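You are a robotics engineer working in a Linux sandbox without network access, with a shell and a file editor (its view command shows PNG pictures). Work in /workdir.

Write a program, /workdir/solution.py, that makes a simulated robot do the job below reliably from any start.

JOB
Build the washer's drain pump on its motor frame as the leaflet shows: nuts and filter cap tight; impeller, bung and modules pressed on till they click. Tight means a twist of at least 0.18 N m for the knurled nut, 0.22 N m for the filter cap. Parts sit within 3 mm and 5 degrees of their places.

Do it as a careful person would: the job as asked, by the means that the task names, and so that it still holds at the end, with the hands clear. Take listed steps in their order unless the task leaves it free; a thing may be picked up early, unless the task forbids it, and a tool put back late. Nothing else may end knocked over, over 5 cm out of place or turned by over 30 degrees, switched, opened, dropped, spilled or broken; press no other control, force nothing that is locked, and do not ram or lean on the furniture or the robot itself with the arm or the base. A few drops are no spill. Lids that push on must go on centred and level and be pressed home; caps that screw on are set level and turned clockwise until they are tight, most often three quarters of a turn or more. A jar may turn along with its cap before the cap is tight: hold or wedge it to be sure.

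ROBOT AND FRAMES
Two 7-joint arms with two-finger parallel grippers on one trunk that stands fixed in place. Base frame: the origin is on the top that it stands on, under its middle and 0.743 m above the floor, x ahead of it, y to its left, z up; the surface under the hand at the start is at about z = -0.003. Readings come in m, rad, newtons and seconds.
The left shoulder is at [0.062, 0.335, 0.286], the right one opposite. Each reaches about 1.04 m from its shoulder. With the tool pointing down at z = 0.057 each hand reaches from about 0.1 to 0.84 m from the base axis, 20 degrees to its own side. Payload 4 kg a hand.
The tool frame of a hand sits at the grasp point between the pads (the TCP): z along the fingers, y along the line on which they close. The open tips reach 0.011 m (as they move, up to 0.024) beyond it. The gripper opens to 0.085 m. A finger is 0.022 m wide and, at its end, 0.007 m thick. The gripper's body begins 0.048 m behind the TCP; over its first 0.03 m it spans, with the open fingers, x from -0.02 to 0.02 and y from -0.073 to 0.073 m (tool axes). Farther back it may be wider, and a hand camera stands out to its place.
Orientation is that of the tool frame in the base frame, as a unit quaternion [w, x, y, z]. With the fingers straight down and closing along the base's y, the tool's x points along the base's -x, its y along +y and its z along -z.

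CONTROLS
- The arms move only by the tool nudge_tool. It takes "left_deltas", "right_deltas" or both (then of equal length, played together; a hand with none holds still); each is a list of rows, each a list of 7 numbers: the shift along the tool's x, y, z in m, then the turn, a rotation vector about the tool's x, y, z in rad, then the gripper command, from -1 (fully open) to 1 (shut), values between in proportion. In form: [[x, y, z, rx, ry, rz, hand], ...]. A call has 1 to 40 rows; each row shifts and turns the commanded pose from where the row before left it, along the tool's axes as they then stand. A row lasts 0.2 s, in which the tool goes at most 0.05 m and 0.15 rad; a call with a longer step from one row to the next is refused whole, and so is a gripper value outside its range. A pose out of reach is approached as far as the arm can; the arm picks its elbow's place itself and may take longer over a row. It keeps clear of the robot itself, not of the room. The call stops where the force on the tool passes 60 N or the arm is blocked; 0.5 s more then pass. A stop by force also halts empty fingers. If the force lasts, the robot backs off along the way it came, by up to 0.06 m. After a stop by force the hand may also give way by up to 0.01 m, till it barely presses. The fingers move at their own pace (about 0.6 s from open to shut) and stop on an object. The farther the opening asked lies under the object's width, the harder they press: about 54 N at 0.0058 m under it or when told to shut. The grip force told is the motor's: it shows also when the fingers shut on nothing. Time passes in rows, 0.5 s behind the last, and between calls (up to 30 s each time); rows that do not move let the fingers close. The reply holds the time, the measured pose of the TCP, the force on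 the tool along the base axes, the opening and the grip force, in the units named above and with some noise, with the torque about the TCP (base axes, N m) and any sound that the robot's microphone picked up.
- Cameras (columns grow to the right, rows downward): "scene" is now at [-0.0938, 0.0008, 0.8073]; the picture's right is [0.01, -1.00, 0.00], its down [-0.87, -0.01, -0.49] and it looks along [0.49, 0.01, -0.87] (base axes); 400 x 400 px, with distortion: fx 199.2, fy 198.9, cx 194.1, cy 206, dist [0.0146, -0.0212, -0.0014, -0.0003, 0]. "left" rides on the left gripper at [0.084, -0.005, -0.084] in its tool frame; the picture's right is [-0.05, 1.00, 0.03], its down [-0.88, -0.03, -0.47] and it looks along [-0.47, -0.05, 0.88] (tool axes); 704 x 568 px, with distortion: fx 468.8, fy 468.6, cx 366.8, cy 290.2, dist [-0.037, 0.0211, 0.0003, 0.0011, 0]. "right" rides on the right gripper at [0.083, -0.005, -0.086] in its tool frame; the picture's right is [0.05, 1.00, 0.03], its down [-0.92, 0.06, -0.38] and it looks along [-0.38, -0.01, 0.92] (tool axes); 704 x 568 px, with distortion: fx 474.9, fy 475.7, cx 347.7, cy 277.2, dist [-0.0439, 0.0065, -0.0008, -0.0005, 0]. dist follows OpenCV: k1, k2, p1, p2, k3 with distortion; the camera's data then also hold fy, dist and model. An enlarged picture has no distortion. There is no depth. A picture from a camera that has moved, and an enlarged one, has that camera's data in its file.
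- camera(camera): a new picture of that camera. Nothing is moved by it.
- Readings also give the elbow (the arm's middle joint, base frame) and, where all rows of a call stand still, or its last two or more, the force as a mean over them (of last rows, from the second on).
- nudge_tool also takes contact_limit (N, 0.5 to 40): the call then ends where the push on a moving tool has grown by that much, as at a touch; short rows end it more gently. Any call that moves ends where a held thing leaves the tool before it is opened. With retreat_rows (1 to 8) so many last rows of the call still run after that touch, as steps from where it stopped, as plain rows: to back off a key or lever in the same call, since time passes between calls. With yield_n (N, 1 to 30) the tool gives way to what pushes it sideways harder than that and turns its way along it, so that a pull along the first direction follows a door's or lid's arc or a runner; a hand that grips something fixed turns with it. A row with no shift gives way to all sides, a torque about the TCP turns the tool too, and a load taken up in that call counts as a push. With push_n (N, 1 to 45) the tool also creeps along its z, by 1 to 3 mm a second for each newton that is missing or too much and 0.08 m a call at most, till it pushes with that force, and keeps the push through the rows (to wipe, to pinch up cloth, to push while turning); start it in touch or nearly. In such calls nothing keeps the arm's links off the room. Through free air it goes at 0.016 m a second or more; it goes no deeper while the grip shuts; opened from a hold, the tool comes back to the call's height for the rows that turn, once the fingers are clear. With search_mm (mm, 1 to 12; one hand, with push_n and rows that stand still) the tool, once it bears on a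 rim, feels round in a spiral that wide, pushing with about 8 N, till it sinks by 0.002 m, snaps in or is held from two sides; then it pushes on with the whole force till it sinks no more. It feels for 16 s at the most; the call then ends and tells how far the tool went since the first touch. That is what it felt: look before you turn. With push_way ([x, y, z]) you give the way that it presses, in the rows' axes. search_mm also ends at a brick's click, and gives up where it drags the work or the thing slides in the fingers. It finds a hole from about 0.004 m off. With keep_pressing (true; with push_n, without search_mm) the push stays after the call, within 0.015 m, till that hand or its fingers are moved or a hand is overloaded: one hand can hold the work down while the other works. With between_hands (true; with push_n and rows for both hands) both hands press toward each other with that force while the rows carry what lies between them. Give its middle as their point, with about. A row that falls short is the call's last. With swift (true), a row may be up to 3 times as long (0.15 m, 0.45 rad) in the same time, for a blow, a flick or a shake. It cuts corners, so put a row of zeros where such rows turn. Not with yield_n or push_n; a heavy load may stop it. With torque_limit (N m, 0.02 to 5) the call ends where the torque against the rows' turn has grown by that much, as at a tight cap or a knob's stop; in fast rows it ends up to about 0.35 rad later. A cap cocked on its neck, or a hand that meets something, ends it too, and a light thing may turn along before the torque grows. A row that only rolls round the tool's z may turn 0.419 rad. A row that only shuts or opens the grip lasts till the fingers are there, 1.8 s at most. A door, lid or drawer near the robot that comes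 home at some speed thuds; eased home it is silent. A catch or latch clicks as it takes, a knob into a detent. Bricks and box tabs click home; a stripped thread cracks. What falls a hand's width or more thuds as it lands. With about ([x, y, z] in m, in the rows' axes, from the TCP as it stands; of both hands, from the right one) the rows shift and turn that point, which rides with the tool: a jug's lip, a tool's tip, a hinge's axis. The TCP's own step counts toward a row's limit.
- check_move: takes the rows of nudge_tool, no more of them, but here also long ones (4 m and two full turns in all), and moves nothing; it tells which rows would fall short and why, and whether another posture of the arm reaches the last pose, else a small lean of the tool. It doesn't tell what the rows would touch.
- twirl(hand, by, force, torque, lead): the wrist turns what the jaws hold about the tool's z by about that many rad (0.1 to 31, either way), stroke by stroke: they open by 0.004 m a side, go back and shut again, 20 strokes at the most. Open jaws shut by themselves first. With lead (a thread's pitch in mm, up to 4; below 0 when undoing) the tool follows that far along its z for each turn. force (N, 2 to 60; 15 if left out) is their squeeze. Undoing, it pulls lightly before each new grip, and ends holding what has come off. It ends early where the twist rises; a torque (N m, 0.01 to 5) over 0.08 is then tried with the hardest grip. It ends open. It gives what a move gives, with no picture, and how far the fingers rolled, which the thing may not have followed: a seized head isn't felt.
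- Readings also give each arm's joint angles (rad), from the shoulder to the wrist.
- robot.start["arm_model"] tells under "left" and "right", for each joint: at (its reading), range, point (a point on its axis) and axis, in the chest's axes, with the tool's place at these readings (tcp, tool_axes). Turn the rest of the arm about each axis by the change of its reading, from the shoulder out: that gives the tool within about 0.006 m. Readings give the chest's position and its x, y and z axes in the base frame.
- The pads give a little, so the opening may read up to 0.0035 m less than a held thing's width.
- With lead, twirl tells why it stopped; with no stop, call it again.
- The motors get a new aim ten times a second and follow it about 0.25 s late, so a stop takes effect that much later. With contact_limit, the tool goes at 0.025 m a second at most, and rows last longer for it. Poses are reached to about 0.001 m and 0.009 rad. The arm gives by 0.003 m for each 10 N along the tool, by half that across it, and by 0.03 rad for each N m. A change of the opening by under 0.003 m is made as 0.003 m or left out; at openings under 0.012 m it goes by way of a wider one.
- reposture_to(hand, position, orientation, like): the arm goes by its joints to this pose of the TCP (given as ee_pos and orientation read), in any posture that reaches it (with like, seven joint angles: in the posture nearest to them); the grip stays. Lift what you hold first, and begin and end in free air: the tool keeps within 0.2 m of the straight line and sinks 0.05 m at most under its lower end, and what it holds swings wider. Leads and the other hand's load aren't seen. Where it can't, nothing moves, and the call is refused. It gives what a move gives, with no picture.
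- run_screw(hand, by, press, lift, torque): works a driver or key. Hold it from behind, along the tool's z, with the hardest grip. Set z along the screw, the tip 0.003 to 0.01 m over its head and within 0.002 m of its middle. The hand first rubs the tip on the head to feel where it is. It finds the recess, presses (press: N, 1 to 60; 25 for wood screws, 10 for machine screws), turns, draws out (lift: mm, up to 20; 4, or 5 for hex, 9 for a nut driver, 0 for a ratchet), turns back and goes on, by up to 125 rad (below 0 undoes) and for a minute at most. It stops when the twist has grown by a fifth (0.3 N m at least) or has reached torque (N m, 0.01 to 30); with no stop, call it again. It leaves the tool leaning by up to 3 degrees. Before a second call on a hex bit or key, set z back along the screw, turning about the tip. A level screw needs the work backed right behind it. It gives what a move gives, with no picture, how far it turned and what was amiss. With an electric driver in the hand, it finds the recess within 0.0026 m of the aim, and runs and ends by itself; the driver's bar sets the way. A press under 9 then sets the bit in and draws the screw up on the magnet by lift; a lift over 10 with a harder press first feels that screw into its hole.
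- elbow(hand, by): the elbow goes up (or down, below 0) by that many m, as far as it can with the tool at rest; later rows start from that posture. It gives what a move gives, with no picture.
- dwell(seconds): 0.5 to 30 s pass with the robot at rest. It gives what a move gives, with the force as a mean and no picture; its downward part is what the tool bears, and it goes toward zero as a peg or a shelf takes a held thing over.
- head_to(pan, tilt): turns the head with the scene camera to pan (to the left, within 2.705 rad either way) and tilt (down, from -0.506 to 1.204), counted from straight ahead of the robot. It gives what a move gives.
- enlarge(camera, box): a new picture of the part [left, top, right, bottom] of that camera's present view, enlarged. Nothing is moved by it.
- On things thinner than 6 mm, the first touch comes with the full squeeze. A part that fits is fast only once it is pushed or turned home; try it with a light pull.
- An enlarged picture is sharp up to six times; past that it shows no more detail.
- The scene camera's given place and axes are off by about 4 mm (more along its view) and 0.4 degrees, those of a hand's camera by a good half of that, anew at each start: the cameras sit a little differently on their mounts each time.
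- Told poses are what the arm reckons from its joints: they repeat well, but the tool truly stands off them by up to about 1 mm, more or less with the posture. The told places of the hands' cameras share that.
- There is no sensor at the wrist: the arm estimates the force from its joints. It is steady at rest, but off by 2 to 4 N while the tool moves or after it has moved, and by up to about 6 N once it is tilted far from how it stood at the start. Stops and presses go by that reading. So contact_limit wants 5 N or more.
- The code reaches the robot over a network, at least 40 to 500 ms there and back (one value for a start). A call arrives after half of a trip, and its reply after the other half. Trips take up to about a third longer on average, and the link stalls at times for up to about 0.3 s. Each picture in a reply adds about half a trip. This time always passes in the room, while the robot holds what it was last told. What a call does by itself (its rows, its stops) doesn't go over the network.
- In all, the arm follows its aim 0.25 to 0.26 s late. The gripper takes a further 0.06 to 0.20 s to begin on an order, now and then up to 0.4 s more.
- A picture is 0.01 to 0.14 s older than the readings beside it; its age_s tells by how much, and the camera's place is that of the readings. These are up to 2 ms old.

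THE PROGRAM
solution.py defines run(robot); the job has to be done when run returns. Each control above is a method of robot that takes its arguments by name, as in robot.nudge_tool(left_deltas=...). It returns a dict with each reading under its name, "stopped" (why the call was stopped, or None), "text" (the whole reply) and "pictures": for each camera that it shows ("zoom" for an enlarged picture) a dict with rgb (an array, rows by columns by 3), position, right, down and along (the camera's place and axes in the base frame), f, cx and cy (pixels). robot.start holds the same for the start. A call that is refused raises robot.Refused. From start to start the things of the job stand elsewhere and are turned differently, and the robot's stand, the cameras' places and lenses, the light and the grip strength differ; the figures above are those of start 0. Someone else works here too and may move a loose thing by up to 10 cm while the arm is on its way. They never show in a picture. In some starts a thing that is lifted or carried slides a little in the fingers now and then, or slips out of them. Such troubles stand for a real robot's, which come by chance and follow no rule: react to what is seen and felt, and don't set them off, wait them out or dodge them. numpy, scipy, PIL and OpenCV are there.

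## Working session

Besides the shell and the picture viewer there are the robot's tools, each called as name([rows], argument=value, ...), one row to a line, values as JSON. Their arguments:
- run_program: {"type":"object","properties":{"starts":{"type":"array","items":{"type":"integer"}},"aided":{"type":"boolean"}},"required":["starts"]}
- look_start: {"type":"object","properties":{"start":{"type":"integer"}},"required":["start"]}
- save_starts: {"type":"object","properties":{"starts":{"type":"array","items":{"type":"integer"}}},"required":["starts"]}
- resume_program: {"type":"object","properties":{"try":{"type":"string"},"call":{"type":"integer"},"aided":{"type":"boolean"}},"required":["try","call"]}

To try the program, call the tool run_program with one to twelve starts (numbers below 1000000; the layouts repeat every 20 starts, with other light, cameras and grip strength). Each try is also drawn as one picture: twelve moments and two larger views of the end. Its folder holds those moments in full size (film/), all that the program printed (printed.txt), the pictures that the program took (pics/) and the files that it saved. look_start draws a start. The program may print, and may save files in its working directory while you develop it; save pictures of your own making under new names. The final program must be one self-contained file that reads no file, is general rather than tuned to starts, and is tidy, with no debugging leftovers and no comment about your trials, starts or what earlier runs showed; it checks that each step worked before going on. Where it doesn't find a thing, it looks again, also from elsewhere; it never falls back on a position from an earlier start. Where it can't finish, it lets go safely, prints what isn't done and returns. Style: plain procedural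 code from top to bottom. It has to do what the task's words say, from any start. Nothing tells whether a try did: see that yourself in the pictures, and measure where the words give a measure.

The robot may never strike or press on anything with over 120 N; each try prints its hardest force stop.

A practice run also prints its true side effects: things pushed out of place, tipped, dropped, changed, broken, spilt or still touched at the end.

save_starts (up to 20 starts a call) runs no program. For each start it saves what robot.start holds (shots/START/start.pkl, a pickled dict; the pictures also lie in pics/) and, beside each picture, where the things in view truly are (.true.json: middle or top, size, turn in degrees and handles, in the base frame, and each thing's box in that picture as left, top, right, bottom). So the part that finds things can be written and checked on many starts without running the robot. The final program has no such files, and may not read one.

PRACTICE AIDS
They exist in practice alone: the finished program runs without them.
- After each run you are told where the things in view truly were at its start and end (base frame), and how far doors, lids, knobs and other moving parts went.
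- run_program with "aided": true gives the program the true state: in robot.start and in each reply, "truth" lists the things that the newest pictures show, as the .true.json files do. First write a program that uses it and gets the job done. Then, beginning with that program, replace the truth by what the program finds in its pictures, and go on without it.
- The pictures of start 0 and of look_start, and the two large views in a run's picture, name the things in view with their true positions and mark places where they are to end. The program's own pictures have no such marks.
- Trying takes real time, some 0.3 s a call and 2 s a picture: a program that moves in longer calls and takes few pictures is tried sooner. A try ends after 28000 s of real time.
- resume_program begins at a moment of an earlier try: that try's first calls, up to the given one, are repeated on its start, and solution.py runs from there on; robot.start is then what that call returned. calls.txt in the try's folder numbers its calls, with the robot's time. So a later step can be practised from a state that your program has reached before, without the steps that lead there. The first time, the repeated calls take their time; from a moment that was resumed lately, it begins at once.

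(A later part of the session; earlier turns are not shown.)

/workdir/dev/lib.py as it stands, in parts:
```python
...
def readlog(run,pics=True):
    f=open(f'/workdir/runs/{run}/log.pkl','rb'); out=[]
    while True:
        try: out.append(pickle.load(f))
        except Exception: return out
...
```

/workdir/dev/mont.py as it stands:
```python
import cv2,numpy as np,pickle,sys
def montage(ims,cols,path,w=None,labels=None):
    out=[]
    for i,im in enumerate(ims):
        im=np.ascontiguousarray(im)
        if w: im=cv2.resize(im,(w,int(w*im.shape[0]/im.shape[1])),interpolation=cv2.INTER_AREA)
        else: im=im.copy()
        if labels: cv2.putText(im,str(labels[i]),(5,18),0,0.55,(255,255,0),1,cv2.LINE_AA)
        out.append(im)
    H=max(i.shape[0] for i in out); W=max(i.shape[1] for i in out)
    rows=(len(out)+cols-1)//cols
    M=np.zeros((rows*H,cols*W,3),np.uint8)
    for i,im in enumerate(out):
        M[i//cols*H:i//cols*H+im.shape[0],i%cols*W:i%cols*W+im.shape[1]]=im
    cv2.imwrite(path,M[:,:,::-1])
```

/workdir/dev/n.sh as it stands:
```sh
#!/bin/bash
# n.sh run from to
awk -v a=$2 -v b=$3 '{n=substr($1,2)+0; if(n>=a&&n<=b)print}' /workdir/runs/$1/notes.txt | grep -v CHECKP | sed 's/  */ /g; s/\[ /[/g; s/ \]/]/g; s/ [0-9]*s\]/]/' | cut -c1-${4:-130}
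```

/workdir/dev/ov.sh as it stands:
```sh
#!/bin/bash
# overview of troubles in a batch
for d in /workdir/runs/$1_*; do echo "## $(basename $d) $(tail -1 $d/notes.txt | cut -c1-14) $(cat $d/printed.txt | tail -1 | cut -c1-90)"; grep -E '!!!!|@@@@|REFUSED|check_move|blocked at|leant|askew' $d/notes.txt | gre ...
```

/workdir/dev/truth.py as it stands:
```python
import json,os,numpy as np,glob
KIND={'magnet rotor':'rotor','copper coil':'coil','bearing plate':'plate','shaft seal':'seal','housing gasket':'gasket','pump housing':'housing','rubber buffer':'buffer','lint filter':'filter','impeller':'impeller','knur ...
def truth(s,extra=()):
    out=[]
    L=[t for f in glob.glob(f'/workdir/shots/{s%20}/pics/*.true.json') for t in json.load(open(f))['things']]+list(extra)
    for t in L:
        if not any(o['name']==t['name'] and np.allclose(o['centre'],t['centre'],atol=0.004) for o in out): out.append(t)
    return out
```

run_program(starts=[73,74,75,78,79,80,81,82,83,84,85,86])

```text
start 73: the program ran to its end; ended at 2873 s after 1101 calls; force stops 0; side effects: none; picture: runs/041_start73/film.png
truly, at the start (base frame, m): magnet rotor middle [0.583, 0.395, 0.023], turned 163.0 degrees; copper coil middle [0.389, -0.17, 0.006], turned -44.0 degrees; copper coil middle [0.343, 0.173, 0.006], turned 5.0 degrees; bearing plate middle [0.327, 0.507, 0.003], turned -71.0 degrees; shaft seal middle [0.575, -0.262, -0.002], turned 69.0 degrees; housing gasket middle [0.461, 0.351, -0.004]; pump housing middle [0.616, -0.153, 0.022], turned 164.0 degrees; rubber buffer middle [0.377, 0.35, -0.003], turned -51.0 degrees; lint filter middle [0.508, -0.017, 0.014], turned -48.0 degrees; impeller middle [0.306, 0.341, -0.001], turned -62.0 degrees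; knurled nut middle [0.312, -0.064, 0.0], turned -9.0 degrees; knurled nut middle [0.391, 0.123, 0.0], turned 124.0 degrees; filter cap middle [0.308, -0.193, 0.013], turned -176.0 degrees; drain bung middle [0.446, 0.542, 0.001], turned -168.0 degrees; cut-out module middle [0.193, -0.145, 0.0], turned -46.0 degrees; capacitor module middle [0.402, -0.113, 0.0], turned -77.0 degrees
truly, at the end (base frame, m): magnet rotor middle [0.487, 0.151, 0.046], turned -154.0 degrees; copper coil middle [0.486, 0.18, 0.029], turned -89.0 degrees; copper coil middle [0.488, 0.123, 0.029], turned 1.0 degrees; bearing plate middle [0.487, 0.151, 0.056], turned -88.0 degrees; housing gasket middle [0.487, 0.15, 0.057]; pump housing middle [0.486, 0.152, 0.091], turned -88.0 degrees; rubber buffer middle [0.485, 0.215, 0.072], turned -109.0 degrees; knurled nut middle [0.485, 0.214, 0.083], turned 12.0 degrees; knurled nut middle [0.488, 0.088, 0.083], turned -123.0 degrees; filter cap middle [0.486, 0.152, 0.129], turned -168.0 degrees; drain bung middle [0.443, 0.151, 0.089], turned 14.0 degrees; cut-out module middle [0.433, 0.188, 0.024], turned 92.0 degrees; capacitor module middle [0.435, 0.112, 0.025], turned 91.0 degrees; drain hose pack middle [0.316, 0.689, 0.022], turned -95.0 degrees; drive belt pack middle [0.372, -0.388, 0.022], turned -76.0 degrees; ribbed rest middle [0.513, 0.494, -0.001], turned -90.0 degrees

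start 74: the program ran to its end; ended at 1836 s after 811 calls; force stops 0; side effects: none; picture: runs/041_start74/film.png
truly, at the start (base frame, m): copper coil middle [0.293, 0.123, 0.008], turned -132.0 degrees; copper coil middle [0.628, 0.346, 0.008], turned 91.0 degrees; bearing plate middle [0.42, 0.216, 0.011], turned 89.0 degrees; shaft seal middle [0.357, 0.03, -0.001], turned -12.0 degrees; housing gasket middle [0.31, 0.464, -0.002]; pump housing middle [0.462, -0.125, 0.024], turned -167.0 degrees; rubber buffer middle [0.463, 0.391, -0.001], turned -26.0 degrees; rubber buffer middle [0.423, -0.334, -0.001], turned 4.0 degrees; lint filter middle [0.26, -0.309, 0.016], turned -78.0 degrees; impeller middle [0.412, -0.252, 0.001], turned 166.0 degrees; knurled nut middle [0.581, -0.219, 0.001], turned 156.0 degrees; filter cap middle [0.506, -0.277, 0.014], turned -177.0 degrees; drain bung middle [0.556, 0.069, 0.003], turned 23.0 degrees; cut-out module middle [0.309, -0.043, 0.001], turned -109.0 degrees; inlet valve pack middle [0.567, -0.457, 0.038], turned -91.0 degrees; drive belt pack middle [0.325, -0.459, 0.024], turned 85.0 degrees
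truly, at the end (base frame, m): copper coil middle [0.481, 0.048, 0.031], turned -94.0 degrees; copper coil middle [0.486, 0.104, 0.031], turned -4.0 degrees; bearing plate middle [0.483, 0.076, 0.058], turned 86.0 degrees; shaft seal middle [0.483, 0.076, 0.061], turned -27.0 degrees; housing gasket middle [0.482, 0.075, 0.059]; pump housing middle [0.484, 0.075, 0.093], turned -94.0 degrees; rubber buffer middle [0.479, 0.014, 0.073], turned -77.0 degrees; filter cap middle [0.484, 0.075, 0.131], turned 138.0 degrees; drain bung middle [0.556, 0.069, 0.003], turned 23.0 degrees; cut-out module middle [0.434, 0.118, 0.026], turned 85.0 degrees; drain hose pack middle [0.4, 0.574, 0.024], turned -139.0 degrees; drive belt pack middle [0.325, -0.459, 0.024], turned 85.0 degrees
Gave up, as the right hand did not get to its place. Not fitted: bung

start 75: the program ran to its end; ended at 2016 s after 912 calls; force stops 0; side effects: none; picture: runs/041_start75/film.png
truly, at the start (base frame, m): magnet rotor middle [0.254, -0.359, 0.03], turned 141.0 degrees; copper coil middle [0.475, 0.053, 0.012], turned -38.0 degrees; copper coil middle [0.555, 0.149, 0.012], turned -3.0 degrees; bearing plate middle [0.329, -0.045, 0.014], turned 51.0 degrees; shaft seal middle [0.601, -0.387, 0.004], turned -89.0 degrees; housing gasket middle [0.192, 0.067, 0.002]; pump housing middle [0.486, -0.324, 0.029], turned -98.0 degrees; rubber buffer middle [0.356, -0.171, 0.003], turned 94.0 degrees; lint filter middle [0.547, -0.093, 0.021], turned -91.0 degrees; impeller middle [0.549, 0.282, 0.006], turned 18.0 degrees; knurled nut middle [0.384, -0.244, 0.006], turned 89.0 degrees; knurled nut middle [0.328, 0.192, 0.006], turned -176.0 degrees; filter cap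 middle [0.481, -0.473, 0.019], turned 23.0 degrees; drain bung middle [0.616, -0.472, 0.007], turned 16.0 degrees; cut-out module middle [0.534, -0.205, 0.006], turned -168.0 degrees; capacitor module middle [0.365, -0.445, 0.006], turned 174.0 degrees
truly, at the end (base frame, m): copper coil middle [0.462, -0.057, 0.036], turned 0.0 degrees; copper coil middle [0.462, -0.115, 0.036], turned -90.0 degrees; bearing plate middle [0.462, -0.086, 0.064], turned 91.0 degrees; shaft seal middle [0.461, -0.086, 0.067], turned -55.0 degrees; housing gasket middle [0.463, -0.087, 0.065]; pump housing middle [0.462, -0.086, 0.1], turned -90.0 degrees; lint filter middle [0.462, -0.087, 0.12], turned 151.0 degrees; impeller middle [0.461, -0.086, 0.082], turned 0.0 degrees; knurled nut middle [0.461, -0.021, 0.091], turned 178.0 degrees; knurled nut middle [0.462, -0.151, 0.091], turned -126.0 degrees; filter cap middle [0.462, -0.086, 0.139], turned 81.0 degrees; drain bung middle [0.418, -0.086, 0.098], turned 122.0 degrees; cut-out module middle [0.407, -0.048, 0.031], turned -89.0 degrees; capacitor module middle [0.408, -0.126, 0.031], turned 90.0 degrees; drive belt pack middle [0.299, -0.627, 0.027], turned -92.0 degrees; drain hose pack middle [0.339, 0.393, 0.027], turned -81.0 degrees

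start 78: the program ran to its end; ended at 2263 s after 913 calls; force stops 0; side effects: none; picture: runs/041_start78/film.png
truly, at the start (base frame, m): magnet rotor middle [0.289, 0.182, 0.025], turned 138.0 degrees; copper coil middle [0.582, -0.059, 0.008], turned -172.0 degrees; copper coil middle [0.18, -0.122, 0.008], turned -178.0 degrees; bearing plate middle [0.304, 0.266, 0.005], turned -5.0 degrees; shaft seal middle [0.227, -0.096, 0.0], turned -41.0 degrees; housing gasket middle [0.478, 0.308, -0.001]; pump housing middle [0.45, -0.089, 0.024], turned -88.0 degrees; rubber buffer middle [0.424, -0.276, -0.001], turned -132.0 degrees; rubber buffer middle [0.356, 0.036, -0.001], turned -128.0 degrees; lint filter middle [0.321, 0.337, 0.016], turned -129.0 degrees; impeller middle [0.527, 0.447, 0.002], turned 123.0 degrees; knurled nut middle [0.542, 0.177, 0.002], turned 112.0 degrees; knurled nut middle [0.337, -0.085, 0.002], turned 98.0 degrees; filter cap middle [0.619, -0.165, 0.015], turned 153.0 degrees; drain bung middle [0.626, 0.471, 0.004], turned -88.0 degrees; cut-out module middle [0.265, 0.006, 0.002], turned 177.0 degrees
truly, at the end (base frame, m):

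start 79: the program ran to its end; ended at 1892 s after 812 calls; force stops 0; side effects: none; picture: runs/041_start79/film.png
truly, at the start (base frame, m): magnet rotor middle [0.362, -0.061, 0.024], turned 70.0 degrees; copper coil middle [0.519, 0.18, 0.007], turned 139.0 degrees; copper coil middle [0.238, -0.325, 0.007], turned 94.0 degrees; bearing plate middle [0.334, 0.196, 0.003], turned 75.0 degrees; shaft seal middle [0.234, -0.175, -0.001], turned -38.0 degrees; housing gasket middle [0.301, 0.055, -0.003]; pump housing middle [0.5, -0.234, 0.023], turned 102.0 degrees; rubber buffer middle [0.515, -0.348, -0.002], turned -148.0 degrees; rubber buffer middle [0.25, -0.065, -0.002], turned -119.0 degrees; lint filter middle [0.201, -0.052, 0.015], turned -62.0 degrees; impeller middle [0.343, 0.442, 0.0], turned -160.0 degrees; knurled nut middle [0.335, -0.124, 0.001], turned -48.0 degrees; knurled nut middle [0.566, -0.082, 0.001], turned -75.0 degrees; filter cap middle [0.452, 0.335, 0.013], turned -165.0 degrees; drain bung middle [0.43, 0.121, 0.002], turned -110.0 degrees; cut-out module middle [0.289, -0.08, 0.001], turned 92.0 degrees
truly, at the end (base frame, m): magnet rotor middle [0.479, 0.01, 0.046], turned 67.0 degrees; copper coil middle [0.482, 0.038, 0.029], turned 85.0 degrees; bearing plate middle [0.479, 0.01, 0.056], turned 85.0 degrees; shaft seal middle [0.478, 0.01, 0.059], turned -30.0 degrees; housing gasket middle [0.478, 0.01, 0.057]; pump housing middle [0.479, 0.011, 0.091], turned -95.0 degrees; rubber buffer middle [0.473, -0.051, 0.071], turned -91.0 degrees; rubber buffer middle [0.484, 0.073, 0.071], turned -139.0 degrees; impeller middle [0.479, 0.01, 0.074], turned -95.0 degrees; knurled nut middle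 [0.484, 0.072, 0.083], turned -39.0 degrees; knurled nut middle [0.474, -0.052, 0.083], turned 7.0 degrees; filter cap middle [0.48, 0.011, 0.128], turned 172.0 degrees; drain bung middle [0.437, 0.015, 0.089], turned -22.0 degrees; cut-out module middle [0.431, 0.052, 0.025], turned 86.0 degrees; capacitor module middle [0.424, -0.023, 0.025], turned -96.0 degrees; drive belt pack middle [0.311, -0.5, 0.025], turned -99.0 degrees

start 80: the program ran to its end; ended at 1569 s after 737 calls; force stops 0; side effects: none; picture: runs/041_start80/film.png
truly, at the start (base frame, m): magnet rotor middle [0.549, 0.143, 0.029], turned -99.0 degrees; copper coil middle [0.515, -0.181, 0.011], turned 139.0 degrees; copper coil middle [0.634, -0.453, 0.011], turned 159.0 degrees; bearing plate middle [0.255, 0.31, 0.008], turned -104.0 degrees; shaft seal middle [0.437, -0.479, 0.003], turned -131.0 degrees; housing gasket middle [0.351, 0.165, 0.001]; pump housing middle [0.342, -0.029, 0.028], turned -139.0 degrees; rubber buffer middle [0.442, 0.163, 0.002], turned 29.0 degrees; rubber buffer middle [0.296, -0.331, 0.002], turned -78.0 degrees; lint filter middle [0.35, -0.299, 0.019], turned 68.0 degrees; impeller middle [0.352, -0.165, 0.004], turned 74.0 degrees; knurled nut middle [0.204, 0.179, 0.005], turned -17.0 degrees; knurled nut middle [0.548, -0.154, 0.005], turned 23.0 degrees; filter cap middle [0.433, -0.202, 0.018], turned -67.0 degrees; drain bung middle [0.377, 0.076, 0.006], turned 44.0 degrees; cut-out module middle [0.434, -0.27, 0.005], turned -12.0 degrees
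truly, at the end (base frame, m): magnet rotor middle [0.484, -0.043, 0.052], turned -136.0 degrees; copper coil middle [0.485, -0.073, 0.035], turned -179.0 degrees; copper coil middle [0.484, -0.014, 0.035], turned 1.0 degrees; bearing plate middle [0.485, -0.043, 0.063], turned -89.0 degrees; housing gasket middle [0.484, -0.041, 0.064]; pump housing middle [0.485, -0.043, 0.099], turned -89.0 degrees; rubber buffer middle [0.484, 0.022, 0.079], turned 46.0 degrees; impeller middle [0.484, -0.043, 0.081], turned 1.0 degrees; knurled nut middle [0.485, -0.108, 0.09], turned 166.0 degrees; knurled nut middle [0.484, 0.022, 0.09], turned -36.0 degrees; filter cap middle [0.485, -0.043, 0.138], turned 7.0 degrees; drain bung middle [0.441, -0.044, 0.097], turned -134.0 degrees; cut-out module middle [0.43, -0.005, 0.03], turned 91.0 degrees; capacitor module middle [0.431, -0.084, 0.03], turned 91.0 degrees; drive belt pack middle [0.372, -0.59, 0.026], turned -90.0 degrees; drain hose pack middle [0.357, 0.5, 0.026], turned -87.0 degrees

start 81: the program ran to its end; ended at 1766 s after 747 calls; force stops 0; side effects: none; picture: runs/041_start81/film.png
truly, at the start (base frame, m): magnet rotor middle [0.215, -0.096, 0.022], turned -88.0 degrees; copper coil middle [0.717, -0.303, 0.005], turned 85.0 degrees; copper coil middle [0.409, 0.209, 0.005], turned 84.0 degrees; bearing plate middle [0.426, 0.344, 0.014], turned -88.0 degrees; shaft seal middle [0.302, 0.122, -0.003], turned -171.0 degrees; housing gasket middle [0.267, 0.35, -0.005]; pump housing middle [0.553, -0.228, 0.021], turned -91.0 degrees; rubber buffer middle [0.339, -0.111, -0.004], turned -176.0 degrees; rubber buffer middle [0.386, 0.038, -0.004], turned -23.0 degrees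; lint filter middle [0.458, -0.358, 0.013], turned 115.0 degrees; impeller middle [0.483, 0.159, -0.001], turned 136.0 degrees; knurled nut middle [0.473, -0.294, -0.001], turned -116.0 degrees; knurled nut middle [0.239, -0.174, -0.001], turned -133.0 degrees; filter cap middle [0.37, -0.032, 0.012], turned 61.0 degrees; drain bung middle [0.309, 0.193, 0.001], turned -63.0 degrees; cut-out module middle [0.243, 0.167, -0.001], turned -96.0 degrees
truly, at the end (base frame, m): copper coil middle [0.504, 0.035, 0.028], turned -178.0 degrees; copper coil middle [0.506, -0.022, 0.028], turned 93.0 degrees; bearing plate middle [0.505, 0.006, 0.055], turned -88.0 degrees; shaft seal middle [0.504, 0.007, 0.057], turned 160.0 degrees; housing gasket middle [0.504, 0.005, 0.055]; pump housing middle [0.505, 0.006, 0.089], turned -88.0 degrees; rubber buffer middle [0.507, -0.055, 0.07], turned -172.0 degrees; rubber buffer middle [0.502, 0.068, 0.07], turned -39.0 degrees; impeller middle [0.504, 0.007, 0.072], turned -177.0 degrees; knurled nut middle [0.507, -0.055, 0.081], turned -109.0 degrees; knurled nut middle [0.502, 0.069, 0.081], turned -119.0 degrees; filter cap middle [0.505, 0.006, 0.126], turned 134.0 degrees; drain bung middle [0.463, 0.004, 0.087], turned 147.0 degrees; cut-out module middle [0.451, 0.042, 0.023], turned 92.0 degrees; capacitor module middle [0.454, -0.033, 0.024], turned 93.0 degrees; drain hose pack middle [0.34, 0.536, 0.022], turned -89.0 degrees

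start 82: the program ran to its end; ended at 1382 s after 657 calls; force stops 0; side effects: none; picture: runs/041_start82/film.png
truly, at the start (base frame, m): magnet rotor middle [0.355, -0.176, 0.029], turned -24.0 degrees; copper coil middle [0.233, 0.324, 0.011], turned -47.0 degrees; copper coil middle [0.294, 0.254, 0.011], turned 158.0 degrees; bearing plate middle [0.418, 0.385, 0.015], turned 79.0 degrees; shaft seal middle [0.233, -0.025, 0.003], turned -83.0 degrees; housing gasket middle [0.091, 0.163, 0.001]; pump housing middle [0.462, -0.152, 0.028], turned -91.0 degrees; rubber buffer middle [0.327, 0.109, 0.002], turned -53.0 degrees; rubber buffer middle [0.366, -0.308, 0.002], turned 133.0 degrees; lint filter middle [0.645, 0.282, 0.019], turned -77.0 degrees; impeller middle [0.224, 0.035, 0.004], turned -60.0 degrees; knurled nut middle [0.355, -0.089, 0.005], turned -11.0 degrees; knurled nut middle [0.166, 0.223, 0.005], turned 154.0 degrees; filter cap middle [0.503, -0.307, 0.018], turned -119.0 degrees; drain bung middle [0.338, 0.029, 0.006], turned 66.0 degrees; cut-out module middle [0.496, -0.249, 0.005], turned -175.0 degrees
truly, at the end (base frame, m): copper coil middle [0.443, 0.097, 0.035], turned 2.0 degrees; copper coil middle [0.445, 0.038, 0.035], turned -179.0 degrees; bearing plate middle [0.444, 0.067, 0.063], turned 91.0 degrees; housing gasket middle [0.444, 0.068, 0.063]; pump housing middle [0.444, 0.067, 0.098], turned -89.0 degrees; rubber buffer middle [0.446, 0.003, 0.078], turned -51.0 degrees; lint filter middle [0.444, 0.067, 0.118], turned 164.0 degrees; knurled nut middle [0.446, 0.003, 0.09], turned 147.0 degrees; knurled nut middle [0.443, 0.132, 0.09], turned -9.0 degrees; filter cap middle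 [0.444, 0.067, 0.137], turned 140.0 degrees; drain bung middle [0.401, 0.066, 0.097], turned -8.0 degrees; cut-out module middle [0.389, 0.105, 0.031], turned 91.0 degrees; capacitor module middle [0.391, 0.027, 0.03], turned 91.0 degrees; drain hose pack middle [0.25, 0.594, 0.029], turned -88.0 degrees; drive belt pack middle [0.318, -0.453, 0.029], turned -114.0 degrees; door seal pack middle [0.518, 0.597, 0.038], turned -106.0 degrees

start 83: the program ran to its end; ended at 1917 s after 870 calls; force stops 0; side effects: none; picture: runs/041_start83/film.png
truly, at the start (base frame, m): magnet rotor middle [0.343, 0.491, 0.025], turned 40.0 degrees; copper coil middle [0.234, 0.131, 0.009], turned 176.0 degrees; copper coil middle [0.318, 0.33, 0.009], turned 52.0 degrees; bearing plate middle [0.266, 0.232, 0.005], turned 174.0 degrees; shaft seal middle [0.344, -0.245, 0.001], turned -55.0 degrees; housing gasket middle [0.345, 0.546, -0.001]; pump housing middle [0.421, -0.089, 0.024], turned -99.0 degrees; rubber buffer middle [0.292, 0.158, 0.0], turned 173.0 degrees; rubber buffer middle [0.525, 0.168, 0.0], turned 169.0 degrees; lint filter middle [0.514, 0.319, 0.017], turned 80.0 degrees; impeller middle [0.36, 0.407, 0.002], turned -133.0 degrees; knurled nut middle [0.554, 0.409, 0.003], turned -16.0 degrees; knurled nut middle [0.215, -0.162, 0.003], turned -1.0 degrees; filter cap middle [0.479, -0.217, 0.015], turned 33.0 degrees; drain bung middle [0.325, 0.049, 0.004], turned -137.0 degrees; cut-out module middle [0.484, 0.056, 0.003], turned 164.0 degrees
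truly, at the end (base frame, m): magnet rotor middle [0.434, 0.173, 0.048], turned -65.0 degrees; copper coil middle [0.433, 0.146, 0.031], turned 177.0 degrees; copper coil middle [0.436, 0.201, 0.031], turned 87.0 degrees; bearing plate middle [0.434, 0.173, 0.057], turned -93.0 degrees; housing gasket middle [0.432, 0.172, 0.058]; pump housing middle [0.434, 0.173, 0.091], turned -93.0 degrees; rubber buffer middle [0.431, 0.111, 0.072], turned 170.0 degrees; rubber buffer middle [0.438, 0.234, 0.072], turned 107.0 degrees; lint filter middle [0.435, 0.172, 0.11], turned 57.0 degrees; impeller middle [0.434, 0.173, 0.075], turned 177.0 degrees; knurled nut middle [0.437, 0.234, 0.083], turned 127.0 degrees; knurled nut middle [0.43, 0.112, 0.083], turned -129.0 degrees; filter cap middle [0.435, 0.173, 0.128], turned 37.0 degrees; drain bung middle [0.393, 0.176, 0.09], turned -48.0 degrees; cut-out module middle [0.385, 0.213, 0.026], turned 87.0 degrees; capacitor module middle [0.381, 0.139, 0.027], turned 86.0 degrees

start 84: the program ran to its end; ended at 3132 s after 1093 calls; force stops 0; side effects: none; picture: runs/041_start84/film.png
truly, at the start (base frame, m): magnet rotor middle [0.278, 0.111, 0.029], turned -164.0 degrees; copper coil middle [0.368, 0.128, 0.012], turned 176.0 degrees; copper coil middle [0.318, -0.187, 0.012], turned 154.0 degrees; bearing plate middle [0.272, 0.349, 0.008], turned 67.0 degrees; shaft seal middle [0.494, 0.302, 0.004], turned -51.0 degrees; housing gasket middle [0.186, 0.326, 0.002]; pump housing middle [0.415, -0.089, 0.028], turned 164.0 degrees; rubber buffer middle [0.34, 0.277, 0.003], turned -111.0 degrees; rubber buffer middle [0.298, -0.325, 0.003], turned 126.0 degrees; lint filter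 middle [0.422, 0.227, 0.02], turned -55.0 degrees; impeller middle [0.422, 0.311, 0.005], turned 168.0 degrees; knurled nut middle [0.194, -0.004, 0.006], turned -25.0 degrees; knurled nut middle [0.156, -0.263, 0.006], turned 55.0 degrees; filter cap middle [0.459, -0.298, 0.018], turned 150.0 degrees; cut-out module middle [0.347, 0.071, 0.006], turned -180.0 degrees; capacitor module middle [0.315, 0.142, 0.006], turned -1.0 degrees
truly, at the end (base frame, m): copper coil middle [0.475, 0.118, 0.034], turned 174.0 degrees; bearing plate middle [0.472, 0.089, 0.061], turned 84.0 degrees; shaft seal middle [0.472, 0.089, 0.064], turned -41.0 degrees; pump housing middle [0.472, 0.089, 0.096], turned -96.0 degrees; rubber buffer middle [0.479, 0.15, 0.076], turned -115.0 degrees; lint filter middle [0.472, 0.089, 0.115], turned -76.0 degrees; impeller middle [0.472, 0.089, 0.079], turned 173.0 degrees; filter cap middle [0.472, 0.089, 0.133], turned 38.0 degrees; cut-out module middle [0.436, 0.125, 0.026], turned -104.0 degrees; capacitor module middle [0.416, 0.057, 0.03], turned 84.0 degrees; drain hose pack middle [0.424, 0.605, 0.028], turned -38.0 degrees; drive belt pack middle [0.332, -0.438, 0.028], turned -84.0 degrees
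Gave up, as the cut-out was not found. Not fitted: cut-out, bung

start 85: the program ran to its end; ended at 2155 s after 920 calls; force stops 0; side effects: none; picture: runs/041_start85/film.png
truly, at the start (base frame, m): magnet rotor middle [0.304, -0.404, 0.024], turned -23.0 degrees; copper coil middle [0.336, -0.073, 0.006], turned -33.0 degrees; bearing plate middle [0.591, 0.231, 0.011], turned -17.0 degrees; housing gasket middle [0.135, -0.06, -0.004]; pump housing middle [0.443, -0.368, 0.023], turned -90.0 degrees; rubber buffer middle [0.325, -0.281, -0.003], turned 166.0 degrees; lint filter middle [0.441, 0.037, 0.015], turned 160.0 degrees; impeller middle [0.515, 0.07, 0.0], turned 121.0 degrees; knurled nut middle [0.241, -0.415, 0.0], turned -75.0 degrees; knurled nut middle [0.207, -0.189, 0.0], turned -160.0 degrees; filter cap middle [0.32, -0.162, 0.013], turned -124.0 degrees; drain bung middle [0.538, -0.099, 0.002], turned 2.0 degrees; cut-out module middle [0.236, -0.1, 0.0], turned -20.0 degrees; capacitor module middle [0.585, -0.42, 0.0], turned -148.0 degrees; inlet valve pack middle [0.576, -0.66, 0.073], turned -158.0 degrees; leaflet middle [0.682, -0.129, 0.121], turned -97.0 degrees
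truly, at the end (base frame, m): magnet rotor middle [0.466, -0.108, 0.047], turned 62.0 degrees; copper coil middle [0.464, -0.137, 0.03], turned -93.0 degrees; copper coil middle [0.467, -0.08, 0.03], turned 87.0 degrees; bearing plate middle [0.466, -0.108, 0.057], turned -93.0 degrees; pump housing middle [0.466, -0.109, 0.092], turned -93.0 degrees; rubber buffer middle [0.463, -0.172, 0.072], turned 163.0 degrees; lint filter middle [0.467, -0.108, 0.112], turned 142.0 degrees; impeller middle [0.466, -0.108, 0.075], turned 87.0 degrees; knurled nut middle [0.462, -0.172, 0.084], turned 47.0 degrees; knurled nut middle [0.469, -0.045, 0.084], turned 3.0 degrees; filter cap middle [0.466, -0.109, 0.13], turned 2.0 degrees; drain bung middle [0.538, -0.099, 0.002], turned 2.0 degrees; cut-out module middle [0.236, -0.1, 0.0], turned -20.0 degrees; capacitor module middle [0.411, -0.144, 0.025], turned 88.0 degrees; drive belt pack middle [0.34, -0.634, 0.024], turned -86.0 degrees; drain hose pack middle [0.356, 0.43, 0.024], turned -107.0 degrees
Gave up, as the capacitor is not firmly in its seat. Not fitted: capacitor, cut-out, bung

start 86: the program ran to its end; ended at 1610 s after 689 calls; force stops 0; side effects: none; picture: runs/041_start86/film.png
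truly, at the start (base frame, m): magnet rotor middle [0.419, 0.307, 0.028], turned -91.0 degrees; copper coil middle [0.56, -0.021, 0.011], turned 114.0 degrees; copper coil middle [0.268, 0.148, 0.011], turned -18.0 degrees; bearing plate middle [0.336, 0.395, 0.007], turned -25.0 degrees; shaft seal middle [0.514, -0.189, 0.003], turned -1.0 degrees; housing gasket middle [0.258, -0.009, 0.001]; pump housing middle [0.609, -0.368, 0.027], turned 86.0 degrees; rubber buffer middle [0.225, 0.235, 0.002], turned 72.0 degrees; rubber buffer middle [0.262, -0.129, 0.002], turned 82.0 degrees; lint filter middle [0.404, -0.256, 0.019], turned 97.0 degrees; impeller middle [0.394, -0.159, 0.004], turned 90.0 degrees; knurled nut middle [0.31, -0.11, 0.005], turned 35.0 degrees; knurled nut middle [0.338, -0.054, 0.005], turned 137.0 degrees; filter cap middle [0.262, -0.329, 0.017], turned -170.0 degrees; drain bung middle [0.243, 0.077, 0.006], turned 136.0 degrees; cut-out module middle [0.404, 0.139, 0.005], turned 132.0 degrees
truly, at the end (base frame, m): magnet rotor middle [0.482, -0.007, 0.05], turned 174.0 degrees; copper coil middle [0.48, -0.035, 0.033], turned 86.0 degrees; copper coil middle [0.484, 0.02, 0.033], turned -4.0 degrees; bearing plate middle [0.482, -0.007, 0.06], turned -94.0 degrees; shaft seal middle [0.482, -0.007, 0.063], turned 18.0 degrees; housing gasket middle [0.481, -0.006, 0.061]; pump housing middle [0.481, -0.007, 0.094], turned -94.0 degrees; rubber buffer middle [0.478, -0.069, 0.075], turned 51.0 degrees; rubber buffer middle [0.487, 0.055, 0.075], turned 76.0 degrees; impeller middle [0.482, -0.007, 0.078], turned 176.0 degrees; knurled nut middle [0.486, 0.055, 0.086], turned 4.0 degrees; knurled nut middle [0.478, -0.069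, 0.086], turned 65.0 degrees; filter cap middle [0.482, -0.007, 0.132], turned -95.0 degrees; drain bung middle [0.439, -0.004, 0.093], turned -106.0 degrees; cut-out module middle [0.433, 0.034, 0.029], turned 86.0 degrees; capacitor module middle [0.428, -0.042, 0.029], turned 86.0 degrees
```

```bash
cd /workdir; dev/ov.sh 041 44; dev/n.sh 041_start85 640 760 150 | head -70
```

```text
## 041_start73 [1097 2865s] p 
[107] ! rotor slipped [209] ! rotor was not found [479] ! seal is not between the fingers [579] ! housing slipped [756] ! nut slipped 
## 041_start74 [807 1827s] !! Gave up, as the right hand did not get to its place. Not fitted: bung
[332] ! housing is not where it was [771] ! right hand did not get to its place 
## 041_start75 [909 2009s] pi 
[103] ! rotor slipped [336] ! gasket is not firmly in its seat [648] ! cap slipped 
## 041_start78 [910 2255s] pi 
[626] ! capacitor slipped 
## 041_start79 [809 1883s] pi 
[259] ! seal is not firmly in its seat 
## 041_start80 [734 1561s] pi 

## 041_start81 [744 1758s] pi 
[183] ! plate slipped 
## 041_start82 [654 1376s] pi 

## 041_start83 [866 1906s] pi 
[525] ! cap is not where it was 
## 041_start84 [1093 3131s] ! Gave up, as the cut-out was not found. Not fitted: cut-out, bung
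[274] ! seal is not between the fingers [675] ! cut-out slipped [731] ! cut-out was not found [822] ! cut-out lies where neither hand gets [877] ! cut-out was not found 
## 041_start85 [917 2145s] !! Gave up, as the capacitor is not firmly in its seat. Not fitted: capacitor, cut-out, bung
[159] ! coil is not between the fingers [286] ! gasket has swung round in the finger [770] ! capacitor is not firmly in its seat 
## 041_start86 [686 1601s] pi 

[640] kept 0.76/0.74
[641] frame 0.77 [0.39 0. 0.1]
[644] lowered [-0.66 -0.94 1.02] [-1.5 -0.5 5.7] False None
[645] kept 0.74/0.74
[645] end [-0.66 -0.94 1.02]
[652] frame 0.78 [0.06 0.38 0.17]
[655] twirl [-0.42 -0.64 -5.41] ['fingers rolled: 10.455', 'strokes: 6', 'stopped: the twist at the wrist rose to the torque asked for']
[658] frame 0.76 [0.21 -0.13 0.14]
[659] pic seat cap 1.06 [-0.4 -0.43 -1.35] 0.39
[670] pic examined capacitor 3 [('0.92', 'up 0.00', '-0'), ('0.55', 'up 1.00', '-0')]
[674] sight capacitor right 0.97 [0.5 -1.79 0.01] [-0.02 -0.02 0.18]
[674] pic foot capacitor -0.01 0.00
[678] sight capacitor right 0.98 [-1.19 1.72 0.] [0.01 0. 0.12]
[678] pic foot capacitor 0.68 0.00
[678] == plan capacitor right 0.00 lean 0 halfway
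[682] sight capacitor right 0.97 [0.32 -0.5 0.] [0. -0.01 -0.02]
[686] gripped 21.3 of 21.2, 48 N, 0.88 [0.03 -0.26 -0.2] [-0.21 -0.36 -0.01]
[688] kept 0.94/0.91
[693] kept 0.93/0.91
[707] pic examined capacitor 3 [('0.89', 'up -0.00', '-0'), ('0.44', 'up 1.00', '-0')]
[710] sight capacitor right 0.97 [1.49 0.59 -0.] [-0.02 0.02 0.07]
[710] pic foot capacitor 0.01 0.00
[715] sight capacitor left 0.75 [-2.23 -1.24 -0.01] [0.01 0. 0.14]
[715] pic foot capacitor 0.53 0.00
[715] == plan capacitor left 0.26 lean -40 
[719] sight capacitor left 0.80 [-0.16 0.71 -0.01] [-0. -0. 0.59]
[723] gripped 21.3 of 21.2, 48 N, 0.91 [-1.53 -0.6 0.4] [-0.02 -0.5 0.44]
[725] kept 0.90/0.90
[729] elbow [0.07 0.06 0.61] [0.07 0.06 0.61] [0.13 0. 0.54] [0.88 0.25 0.21]
[731] kept 0.96/0.90
[732] frame 0.79 [-0.01 1.16 -0.4]
[735] lowered [-0.85 -0.27 8.54] [-1.8 0. -2.7] True None
[736] push 12 {'search_mm': 3} [4.5 2.2 5.] [387.7 -143.5 36.2] ['the left tool went since the first touch: [-0.0016, -0.0007, -0.0045]']
[736] searched [-2.55 -1.07 1.44] tilt 4.9 [-0.69 -0.46 3.23]
[738] kept 0.95/0.90
[739] push 9 {} [3.6 0.7 9.] [389.2 -142.7 36.3] []
[740] push 13 {} [2.2 2.7 13.6] [389.2 -142.9 35.6] []
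[741] push 17 {} [1.1 3.9 17.] [389.1 -142.9 35.5] []
[742] push 21 {} [0.4 3.3 20.5] [389.1 -142.8 35.5] []
[743] push 25 {} [0.5 3.6 25.2] [389. -142.8 35.4] []
[744] push 29 {} [0.1 2.9 28.3] [389. -142.8 35.3] []
[745] push 33 {} [-1.6 3.8 33.7] [388.9 -142.8 35.2] []
[746] push 37 {} [-2.3 5. 37.1] [388.9 -142.8 35.2] []
[747] kept 0.95/0.90
[747] end [-1.35 -0.37 0.44]
[755] top [0.91 -0.45 0.52] [-0.48 0. -0.88]
[756] push 9 {} [-1.7 -0.1 8.5] [411.9 -146.8 64.1] []
[757] push 13 {} [-1.8 -0.3 13.3] [411.5 -146.8 63.7] []
[758] push 17 {} [-3. -0.4 16.6] [411.6 -146. 63.5] []
[759] push 21 {} [-4.4 1.1 21.2] [411.5 -146. 63.5] []
[760] push 25 {} [-5.5 3.1 26.7] [411. -145.9 63.4] []
```

```bash
cd /workdir && cat dev/c.py; python - <<'E'
exec(open('dev/lib.py').read())
L=readlog('041_start85')
for i,(n,k,r) in enumerate(L):
    if isinstance(r,dict) and r.get('heard'): print(i,n,r['heard'])
print(L[736][2]['text'])
E
cat runs/041_start85/printed.txt; ls runs/041_start85; grep -n -i -E "snap|click" runs/041_start85/calls.txt | head
```

```text
import sys
exec(open('dev/lib.py').read())
run_=sys.argv[1]
m=re.search(r"^_RESUME='(.*)'",open(f'/workdir/runs/{run_}/solution.py').read(),re.M)
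off=pickle.load(open(m[1],'rb'))[-1] if m else 0
cks=sorted(glob.glob(f'runs/{run_}/ck*.pkl'))
if cks: load_ck(run_,int(cks[0][-6:-4]))
F=inverse(world['frame']) if cks and len(sys.argv)<5 else np.eye(4)
L=readlog(run_)
np.set_printoptions(precision=1)
for n in range(int(sys.argv[2]),int(sys.argv[3])+1):
    name,k,r=L[n-off]
    if isinstance(r,str): print(n,name,'REFUSED',r[:100]); continue
    if 'time_s' in r and name!='dwell':
        state['reply']=r; h=k.get('hand') or [a for a in k if 'deltas' in a][0][:-7]; t=F@tool(h)
        print(re.sub(r'\s+',' ',' '.join(map(str,(n,h[0],name[:5],*[f'{a[:4]}={b}' for a,b in k.items() if np.isscalar(b) and a!='hand'],len(k.get(h+'_deltas',[])),t[:3,3]/MM,'tilt %.0f'%np.degrees(np.arccos(-t[2,2])),np.array(r[h+'_wrist_force']),'w%.1f'%(r[h+'_grip_width']/MM),r.get('heard') or '',(r['stopped'] or '')[:90])))))
429 nudge_tool snap
time_s: 1817.9
left_ee_pos: [0.3877, -0.1435, 0.0362]
left_orientation: [-0.001, 0.887, -0.015, 0.462]
left_wrist_force: [4.5, 2.2, 5.0]
left_mean force: [-2.08, 0.91, 6.46]
left_wrist_torque: [0.06, -0.53, 0.06]
left_grip_width: 0.0213
left_grip_force: 47.2
left_joint angles: [1.679, 1.058, 0.415, 1.749, 1.211, 0.641, -2.55]
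left_elbow: [0.026, -0.0361, 0.49]
right_ee_pos: [0.2608, -0.5896, 0.3502]
right_orientation: [-0.143, 0.693, 0.692, 0.141]
right_wrist_force: [-1.9, -0.7, -1.3]
right_mean force: [-2.03, -0.61, -1.31]
right_wrist_torque: [0.42, -0.04, 0.01]
right_grip_width: 0.0852
right_grip_force: 0.0
right_joint angles: [-0.981, 0.291, 0.147, 1.454, -0.211, 1.766, 2.697]
right_elbow: [0.1231, -0.435, 0.6881]
left joints allow a turn about the tool's z of: [5.585, -0.524]
the left tool went since the first touch: [-0.0016, -0.0007, -0.0045]
chest position: [0.0001, -0.0001, 0.2857]
chest axes: [[1.0, 0.0, 0.0001], [0.0, 1.0, 0.0], [-0.0001, 0.0, 1.0]]
head pan, tilt: [-0.244, 1.033]
Gave up, as the capacitor is not firmly in its seat. Not fitted: capacitor, cut-out, bung
calls.txt
ck00.pkl
ck01.pkl
ck02.pkl
ck03.pkl
ck04.pkl
ck05.pkl
ck06.pkl
ck07.pkl
ck08.pkl
ck09.pkl
ck10.pkl
ck11.pkl
ck12.pkl
ck13.pkl
ck14.pkl
film
film.png
log.pkl
notes.txt
pics
printed.txt
solution.py
```

```bash
cd /workdir && dev/n.sh 041_start74 735 790 170 | head -40; python dev/c.py 041_start74 764 775
```

```text
[736] kept 0.96/0.97
[741] kept 0.97/0.97
[742] frame 0.69 [0.25 -0.38 -0.18]
[745] lowered [0.23 -0.5 5.05] [-0.7 -0.3 2.4] True None
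[746] kept 0.98/0.97
[747] push 9 {} [-3.5 -3.7 8.9] [414.1 119.5 42.4] []
[748] push 13 {} [-4.3 -3.1 12.1] [414. 119.5 42.3] []
[749] push 17 {} [-4.1 -3.5 16.7] [413.6 119.5 41.6] []
[750] push 21 {} [-5.4 -4.7 20.6] [413.6 119.4 41.1] []
[751] push 25 {} [-5.6 -5.5 25.2] [413.6 119.6 40.2] []
[752] push 29 {} [-7.1 -6.2 30.] [413.4 119.5 36.7] ['heard: snap']
[752] end [-0.57 -0.4 -0.75]
[756] frame 0.85 [0.27 -0.22 -0.35]
[757] pic seat cut-out 0.98 [-0.06 -0.41 -0.67] 0.18
[764] frame 0.58 [-0.17 -0.03 0.03]
[765] pic seat cut-out 0.98 [-0.12 -0.02 0.31] 0.30
[765] == plan drag bung right 0.73 [-0. -90. 0.] [-0.24 0.42 -0.88]
[771] !!!! TROUBLE the right hand did not get to its place
[771] == plan drag bung right 0.73 [-0. -90. 0.] [-0.24 0.42 -0.88]
[775] !!!! TROUBLE the right hand did not get to its place
[775] == plan drag bung right 0.73 [-0. -90. 0.] [-0.24 0.42 -0.88]
[779] !!!! TROUBLE the right hand did not get to its place
[779] == plan drag bung right 0.73 [-0. -90. 0.] [-0.24 0.42 -0.88]
[783] !!!! TROUBLE the right hand did not get to its place
[783] == plan drag bung right 0.73 [-0. -90. 0.] [-0.24 0.42 -0.88]
[787] !!!! TROUBLE the right hand did not get to its place
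[787] == plan drag bung right 0.73 [-0. -90. 0.] [-0.24 0.42 -0.88]
766 l nudge 3 [-54.9 -34.8 171.7] tilt 0 [ 0.4 0.6 -1.4] w85.3 
768 l nudge 18 [-495.4 -261.5 356.3] tilt 23 [ 1. 0.1 -1. ] w85.3 
770 r nudge 29 [ 3.6 74.4 183.4] tilt 29 [-0.2 -0.1 -0.2] w39.5 
771 r nudge 4 [ 2.9 76.1 124.2] tilt 29 [-4.5 -5.4 32. ] w41.1 
772 r nudge 3 [ 3.3 73.9 162.6] tilt 29 [-0.1 0.2 1.4] w39.5 
774 r nudge 2 [ 4.1 74.4 182.9] tilt 29 [-1.3 0.3 0.7] w39.5 
775 r nudge 4 [ 3.4 75.7 124.4] tilt 29 [-4.9 -4.3 32.7] w41.6 
```

```bash
cd /workdir && dev/n.sh 041_start84 640 880 150 | head -70
```

```text
[648] pic examined cut-out 3 [('0.90', 'up -0.01', '-1'), ('0.43', 'up -0.00', '-0')]
[652] sight cut-out left 0.98 [0.1 0.77 -0.] [-0.02 -0.01 0.3]
[652] pic foot cut-out 0.59 1.00
[656] sight cut-out left 0.86 [-0.09 -1.06 -0.] [0. -0. -0.27]
[656] pic foot cut-out 0.02 1.00
[656] == plan cut-out right 0.29 lean -41 
[663] sight cut-out right 0.99 [-1.09 -0.69 0.01] [0.01 -0.01 -0.19]
[667] gripped 20.6 of 20.8, 43 N, 0.98 [-0.05 -0.8 -0.02] [-1.15 -0.56 -0.23]
[669] kept 0.98/0.98
[672] !!!! TROUBLE stopped in row 13 (right hand): the held thing left the tool; the commanded pose is now the measured one
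[673] kept 0.05/0.98
[673] slip 0.28 0.36 [-0. 0. 8.11] [-2.6 17.21 3.88] gap 4.36
[675] !!!! TROUBLE the cut-out slipped out of the fingers
[686] seems cut-out [425.59 132.61 12.81] 0.15 up -0.4
[686] seems cut-out [620.36 117.63 77.59] 0.12 up 0.6
[686] seems cut-out [619.94 118.47 77.56] 0.10 up -0.6
[695] seems cut-out [504.3 -626.15 5.89] 0.17 up -0.0
[695] seems cut-out [433.74 -500.29 9.2] 0.16 up -0.0
[695] seems cut-out [218.34 -425.08 9.2] 0.15 up -0.0
[731] seems cut-out [451.68 -415.13 99.75] 0.19 up -0.3
[731] seems cut-out [449.37 -413.53 100.08] 0.13 up 0.9
[731] seems cut-out [432.49 490.51 32.23] 0.10 up 0.2
[731] !!!! TROUBLE the cut-out was not found
[740] seems cut-out [424.78 130.58 14.29] 0.12 up 0.5
[740] seems cut-out [592.54 62.92 34.31] 0.11 up 0.9
[740] seems cut-out [579.52 71.47 44.81] 0.05 up 0.9
[749] seems cut-out [433.64 133.35 12.17] 0.19 up -0.0
[749] seems cut-out [501.27 -623.36 9.2] 0.19 up 0.0
[749] seems cut-out [504.14 -627.72 5.89] 0.19 up 0.0
[785] seems cut-out [445.19 -411.65 105.68] 0.10 up -0.9
[785] seems cut-out [448. -457.46 123.17] 0.09 up 0.5
[785] seems cut-out [432.73 489.89 32.47] 0.09 up 0.2
[785] !!!! TROUBLE the cut-out was not found
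[794] seems cut-out [425.29 132.14 13.17] 0.21 up 0.2
[794] seems cut-out [619.49 117.7 78.09] 0.10 up -0.6
[794] seems cut-out [620.3 116.82 78.02] 0.09 up 0.1
[803] seems cut-out [426.09 134.39 22.3] 0.76 up 1.0
[817] pic examined cut-out 3 [('0.86', 'up 0.63', '13'), ('0.53', 'up 0.31', '16')]
[822] sight cut-out left 0.86 [0.04 -0.08 0.01] [0.02 -0.02 0.25]
[822] pic foot cut-out -0.01 0.00
[822] !!!! TROUBLE the cut-out lies where neither hand gets at it
[832] seems cut-out [427.24 131.86 10.71] 0.23 up -0.2
[832] seems cut-out [426.24 131.88 10.74] 0.18 up 0.5
[832] seems cut-out [411.35 479.69 43.47] 0.16 up 1.0
[841] seems cut-out [504.1 -626.25 5.89] 0.18 up 0.0
[841] seems cut-out [501.47 -621.91 9.2] 0.17 up 0.0
[841] seems cut-out [433.24 -485.26 9.2] 0.16 up -0.0
[877] seems cut-out [451.74 -406.12 114.74] 0.13 up 1.0
[877] seems cut-out [454.54 -406.05 111.24] 0.11 up -0.3
[877] seems cut-out [448.58 -459.62 116.5] 0.09 up 0.0
[877] !!!! TROUBLE the cut-out was not found
```

```bash
cd /workdir && cat dev/lib.py dev/show.py; python dev/show.py 041_start74 600 756 764 84:817 84:822 2>&1 | tail -3; python dev/c.py 041_start85 732 748
```

```text
import sys,pickle,json,os,re,glob,time
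sys.path.insert(0,'/workdir/dev')
from mont import montage
from truth import truth,KIND
for _f in sorted(glob.glob('/workdir/src/*.py')): exec(compile(open(_f).read(),_f,'exec'))
np.set_printoptions(precision=3,suppress=True,linewidth=200)
cv2.setNumThreads(1)
def overlay(v,shape,covers=[],sp=1e-3,gamma=0.75,k=1,im=None,col=(0,255,0)):
    if im is None:
        im=(((v['rgb']/255.)**gamma)*255).astype(np.uint8)
        im=cv2.resize(im,None,fx=k,fy=k,interpolation=cv2.INTER_CUBIC)
    if not shape: return im
    pts,n,o=edges_of(v,shape,list(covers),sp)
    for p,oo in zip(project(v,pts),o):
        p=(p+0.5)*k-0.5
        cv2.circle(im,(int(p[0]*16),int(p[1]*16)),10,col if oo else (255,0,255),-1,cv2.LINE_AA,4)
    return im
SCALE=[0.992,0.937,0.981,0.93,0.943,0.962,0.943,0.93,0.968,0.93,0.981,0.975,0.987,0.956,0.956,0.981,0.968,0.93,0.924,0.943]
def note(*a): print(*a)
def readlog(run,pics=True):
    f=open(f'/workdir/runs/{run}/log.pkl','rb'); out=[]
    while True:
        try: out.append(pickle.load(f))
        except Exception: return out
def unpack(r): return dict(r,pictures={k:dict(p,rgb=cv2.imdecode(p['rgb'],1)) for k,p in r.get('pictures',{}).items()})
class Replay:
    class Refused(Exception): pass
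    def __init__(s,run,at=0): s.log=readlog(run); s.start=unpack(s.log[0][2]); s.i=at
    def __getattr__(s,n):
        def f(**k):
            s.i+=1
            if s.i>=len(s.log) or s.log[s.i][0]!=n: raise SystemExit(f'replay diverged at {s.i}: {n}')
            r=s.log[s.i][2]
            if isinstance(r,str): raise s.Refused(r)
            return unpack(r)
        return f
def view_at(L,n):
    name,k,r=L[n]; h=k['camera']; state['reply']=[x[2] for x in L[:n] if isinstance(x[2],dict) and 'time_s' in x[2]][-1]
    class R:
        Refused=Exception
        def enlarge(s,**k): return unpack(r)
    state['robot']=R(); return look(h)
def load_ck(run,k):
    w,a,p,st,n=pickle.load(open(f'/workdir/runs/{run}/ck{k:02d}.pkl','rb')); world.update(w); arms.update(a); parts[:]=p; [q.setdefault('doubted',[]) for q in p]; state.update(st,clicked=False); return n
def part_of(kind): return [p for p in parts if p['kind']==kind][0]
import sys; sys.path.insert(0,'/workdir/dev')
from mont import montage
import cv2,glob,numpy as np,pickle,functools,re
@functools.cache
def log(run):
    f=open(f'/workdir/runs/{run}/log.pkl','rb'); out=[]
    while True:
        try: out.append(pickle.load(f))
        except Exception: return out
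run=sys.argv[1]; w=int(sys.argv[2]); ns=sys.argv[3:]
ims=[]
for n in ns:
    r=run
    if ':' in n: r,n=n.split(':'); r=run.split('_')[0]+'_start'+r if '_' not in r else r
    m=re.search(r"^_RESUME='(.*)'",open(f'/workdir/runs/{r}/solution.py').read(),re.M)
    off=pickle.load(open(m[1],'rb'))[-1] if m else 0
    p=list(log(r)[int(n)-off][2]['pictures'].values())[0]
    ims.append(np.uint8((cv2.imdecode(p['rgb'],1)/255.)**0.75*255))
montage(ims,min(len(ims),1600//w),'/workdir/tmp/a.png',w,ns)
733 l nudge 2 [ 38.8 -74. 59.8] tilt 50 [-1.8 -0.6 -2. ] w21.3 
734 l nudge 2 [ 38.3 -73.9 54.4] tilt 50 [-2.2 -1.8 -1.3] w21.3 
735 l nudge cont=8 7 [ 38.4 -75. 50. ] tilt 50 [-1.8 0. -2.7] w21.3 stopped in row 3 (left hand): the force on the tool changed by as much as was asked; the c
736 l nudge push=12 sear=3 8 [ 39.3 -76.7 42.9] tilt 55 [4.5 2.2 5. ] w21.3 
737 l nudge 2 [ 38.7 -74.9 45. ] tilt 50 [ 6.8 0.7 -1.6] w21.3 
739 l nudge push=9 6 [ 38.4 -75.2 43. ] tilt 51 [3.6 0.7 9. ] w21.3 
740 l nudge push=13 6 [ 38.6 -75.2 42.3] tilt 51 [ 2.2 2.7 13.6] w21.3 
741 l nudge push=17 6 [ 38.6 -75.3 42.2] tilt 51 [ 1.1 3.9 17. ] w21.3 
742 l nudge push=21 6 [ 38.5 -75.3 42.2] tilt 51 [ 0.4 3.3 20.5] w21.3 
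743 l nudge push=25 6 [ 38.5 -75.4 42.1] tilt 51 [ 0.5 3.6 25.2] w21.3 
744 l nudge push=29 6 [ 38.5 -75.4 42. ] tilt 51 [ 0.1 2.9 28.3] w21.3 
745 l nudge push=33 6 [ 38.6 -75.5 41.9] tilt 51 [-1.6 3.8 33.7] w21.3 
746 l nudge push=37 6 [ 38.6 -75.5 41.9] tilt 52 [-2.3 5. 37.1] w21.3 
748 l nudge 2 [ 38.5 -75.3 42. ] tilt 51 [ 4.9 -4.5 12.5] w21.3 
```

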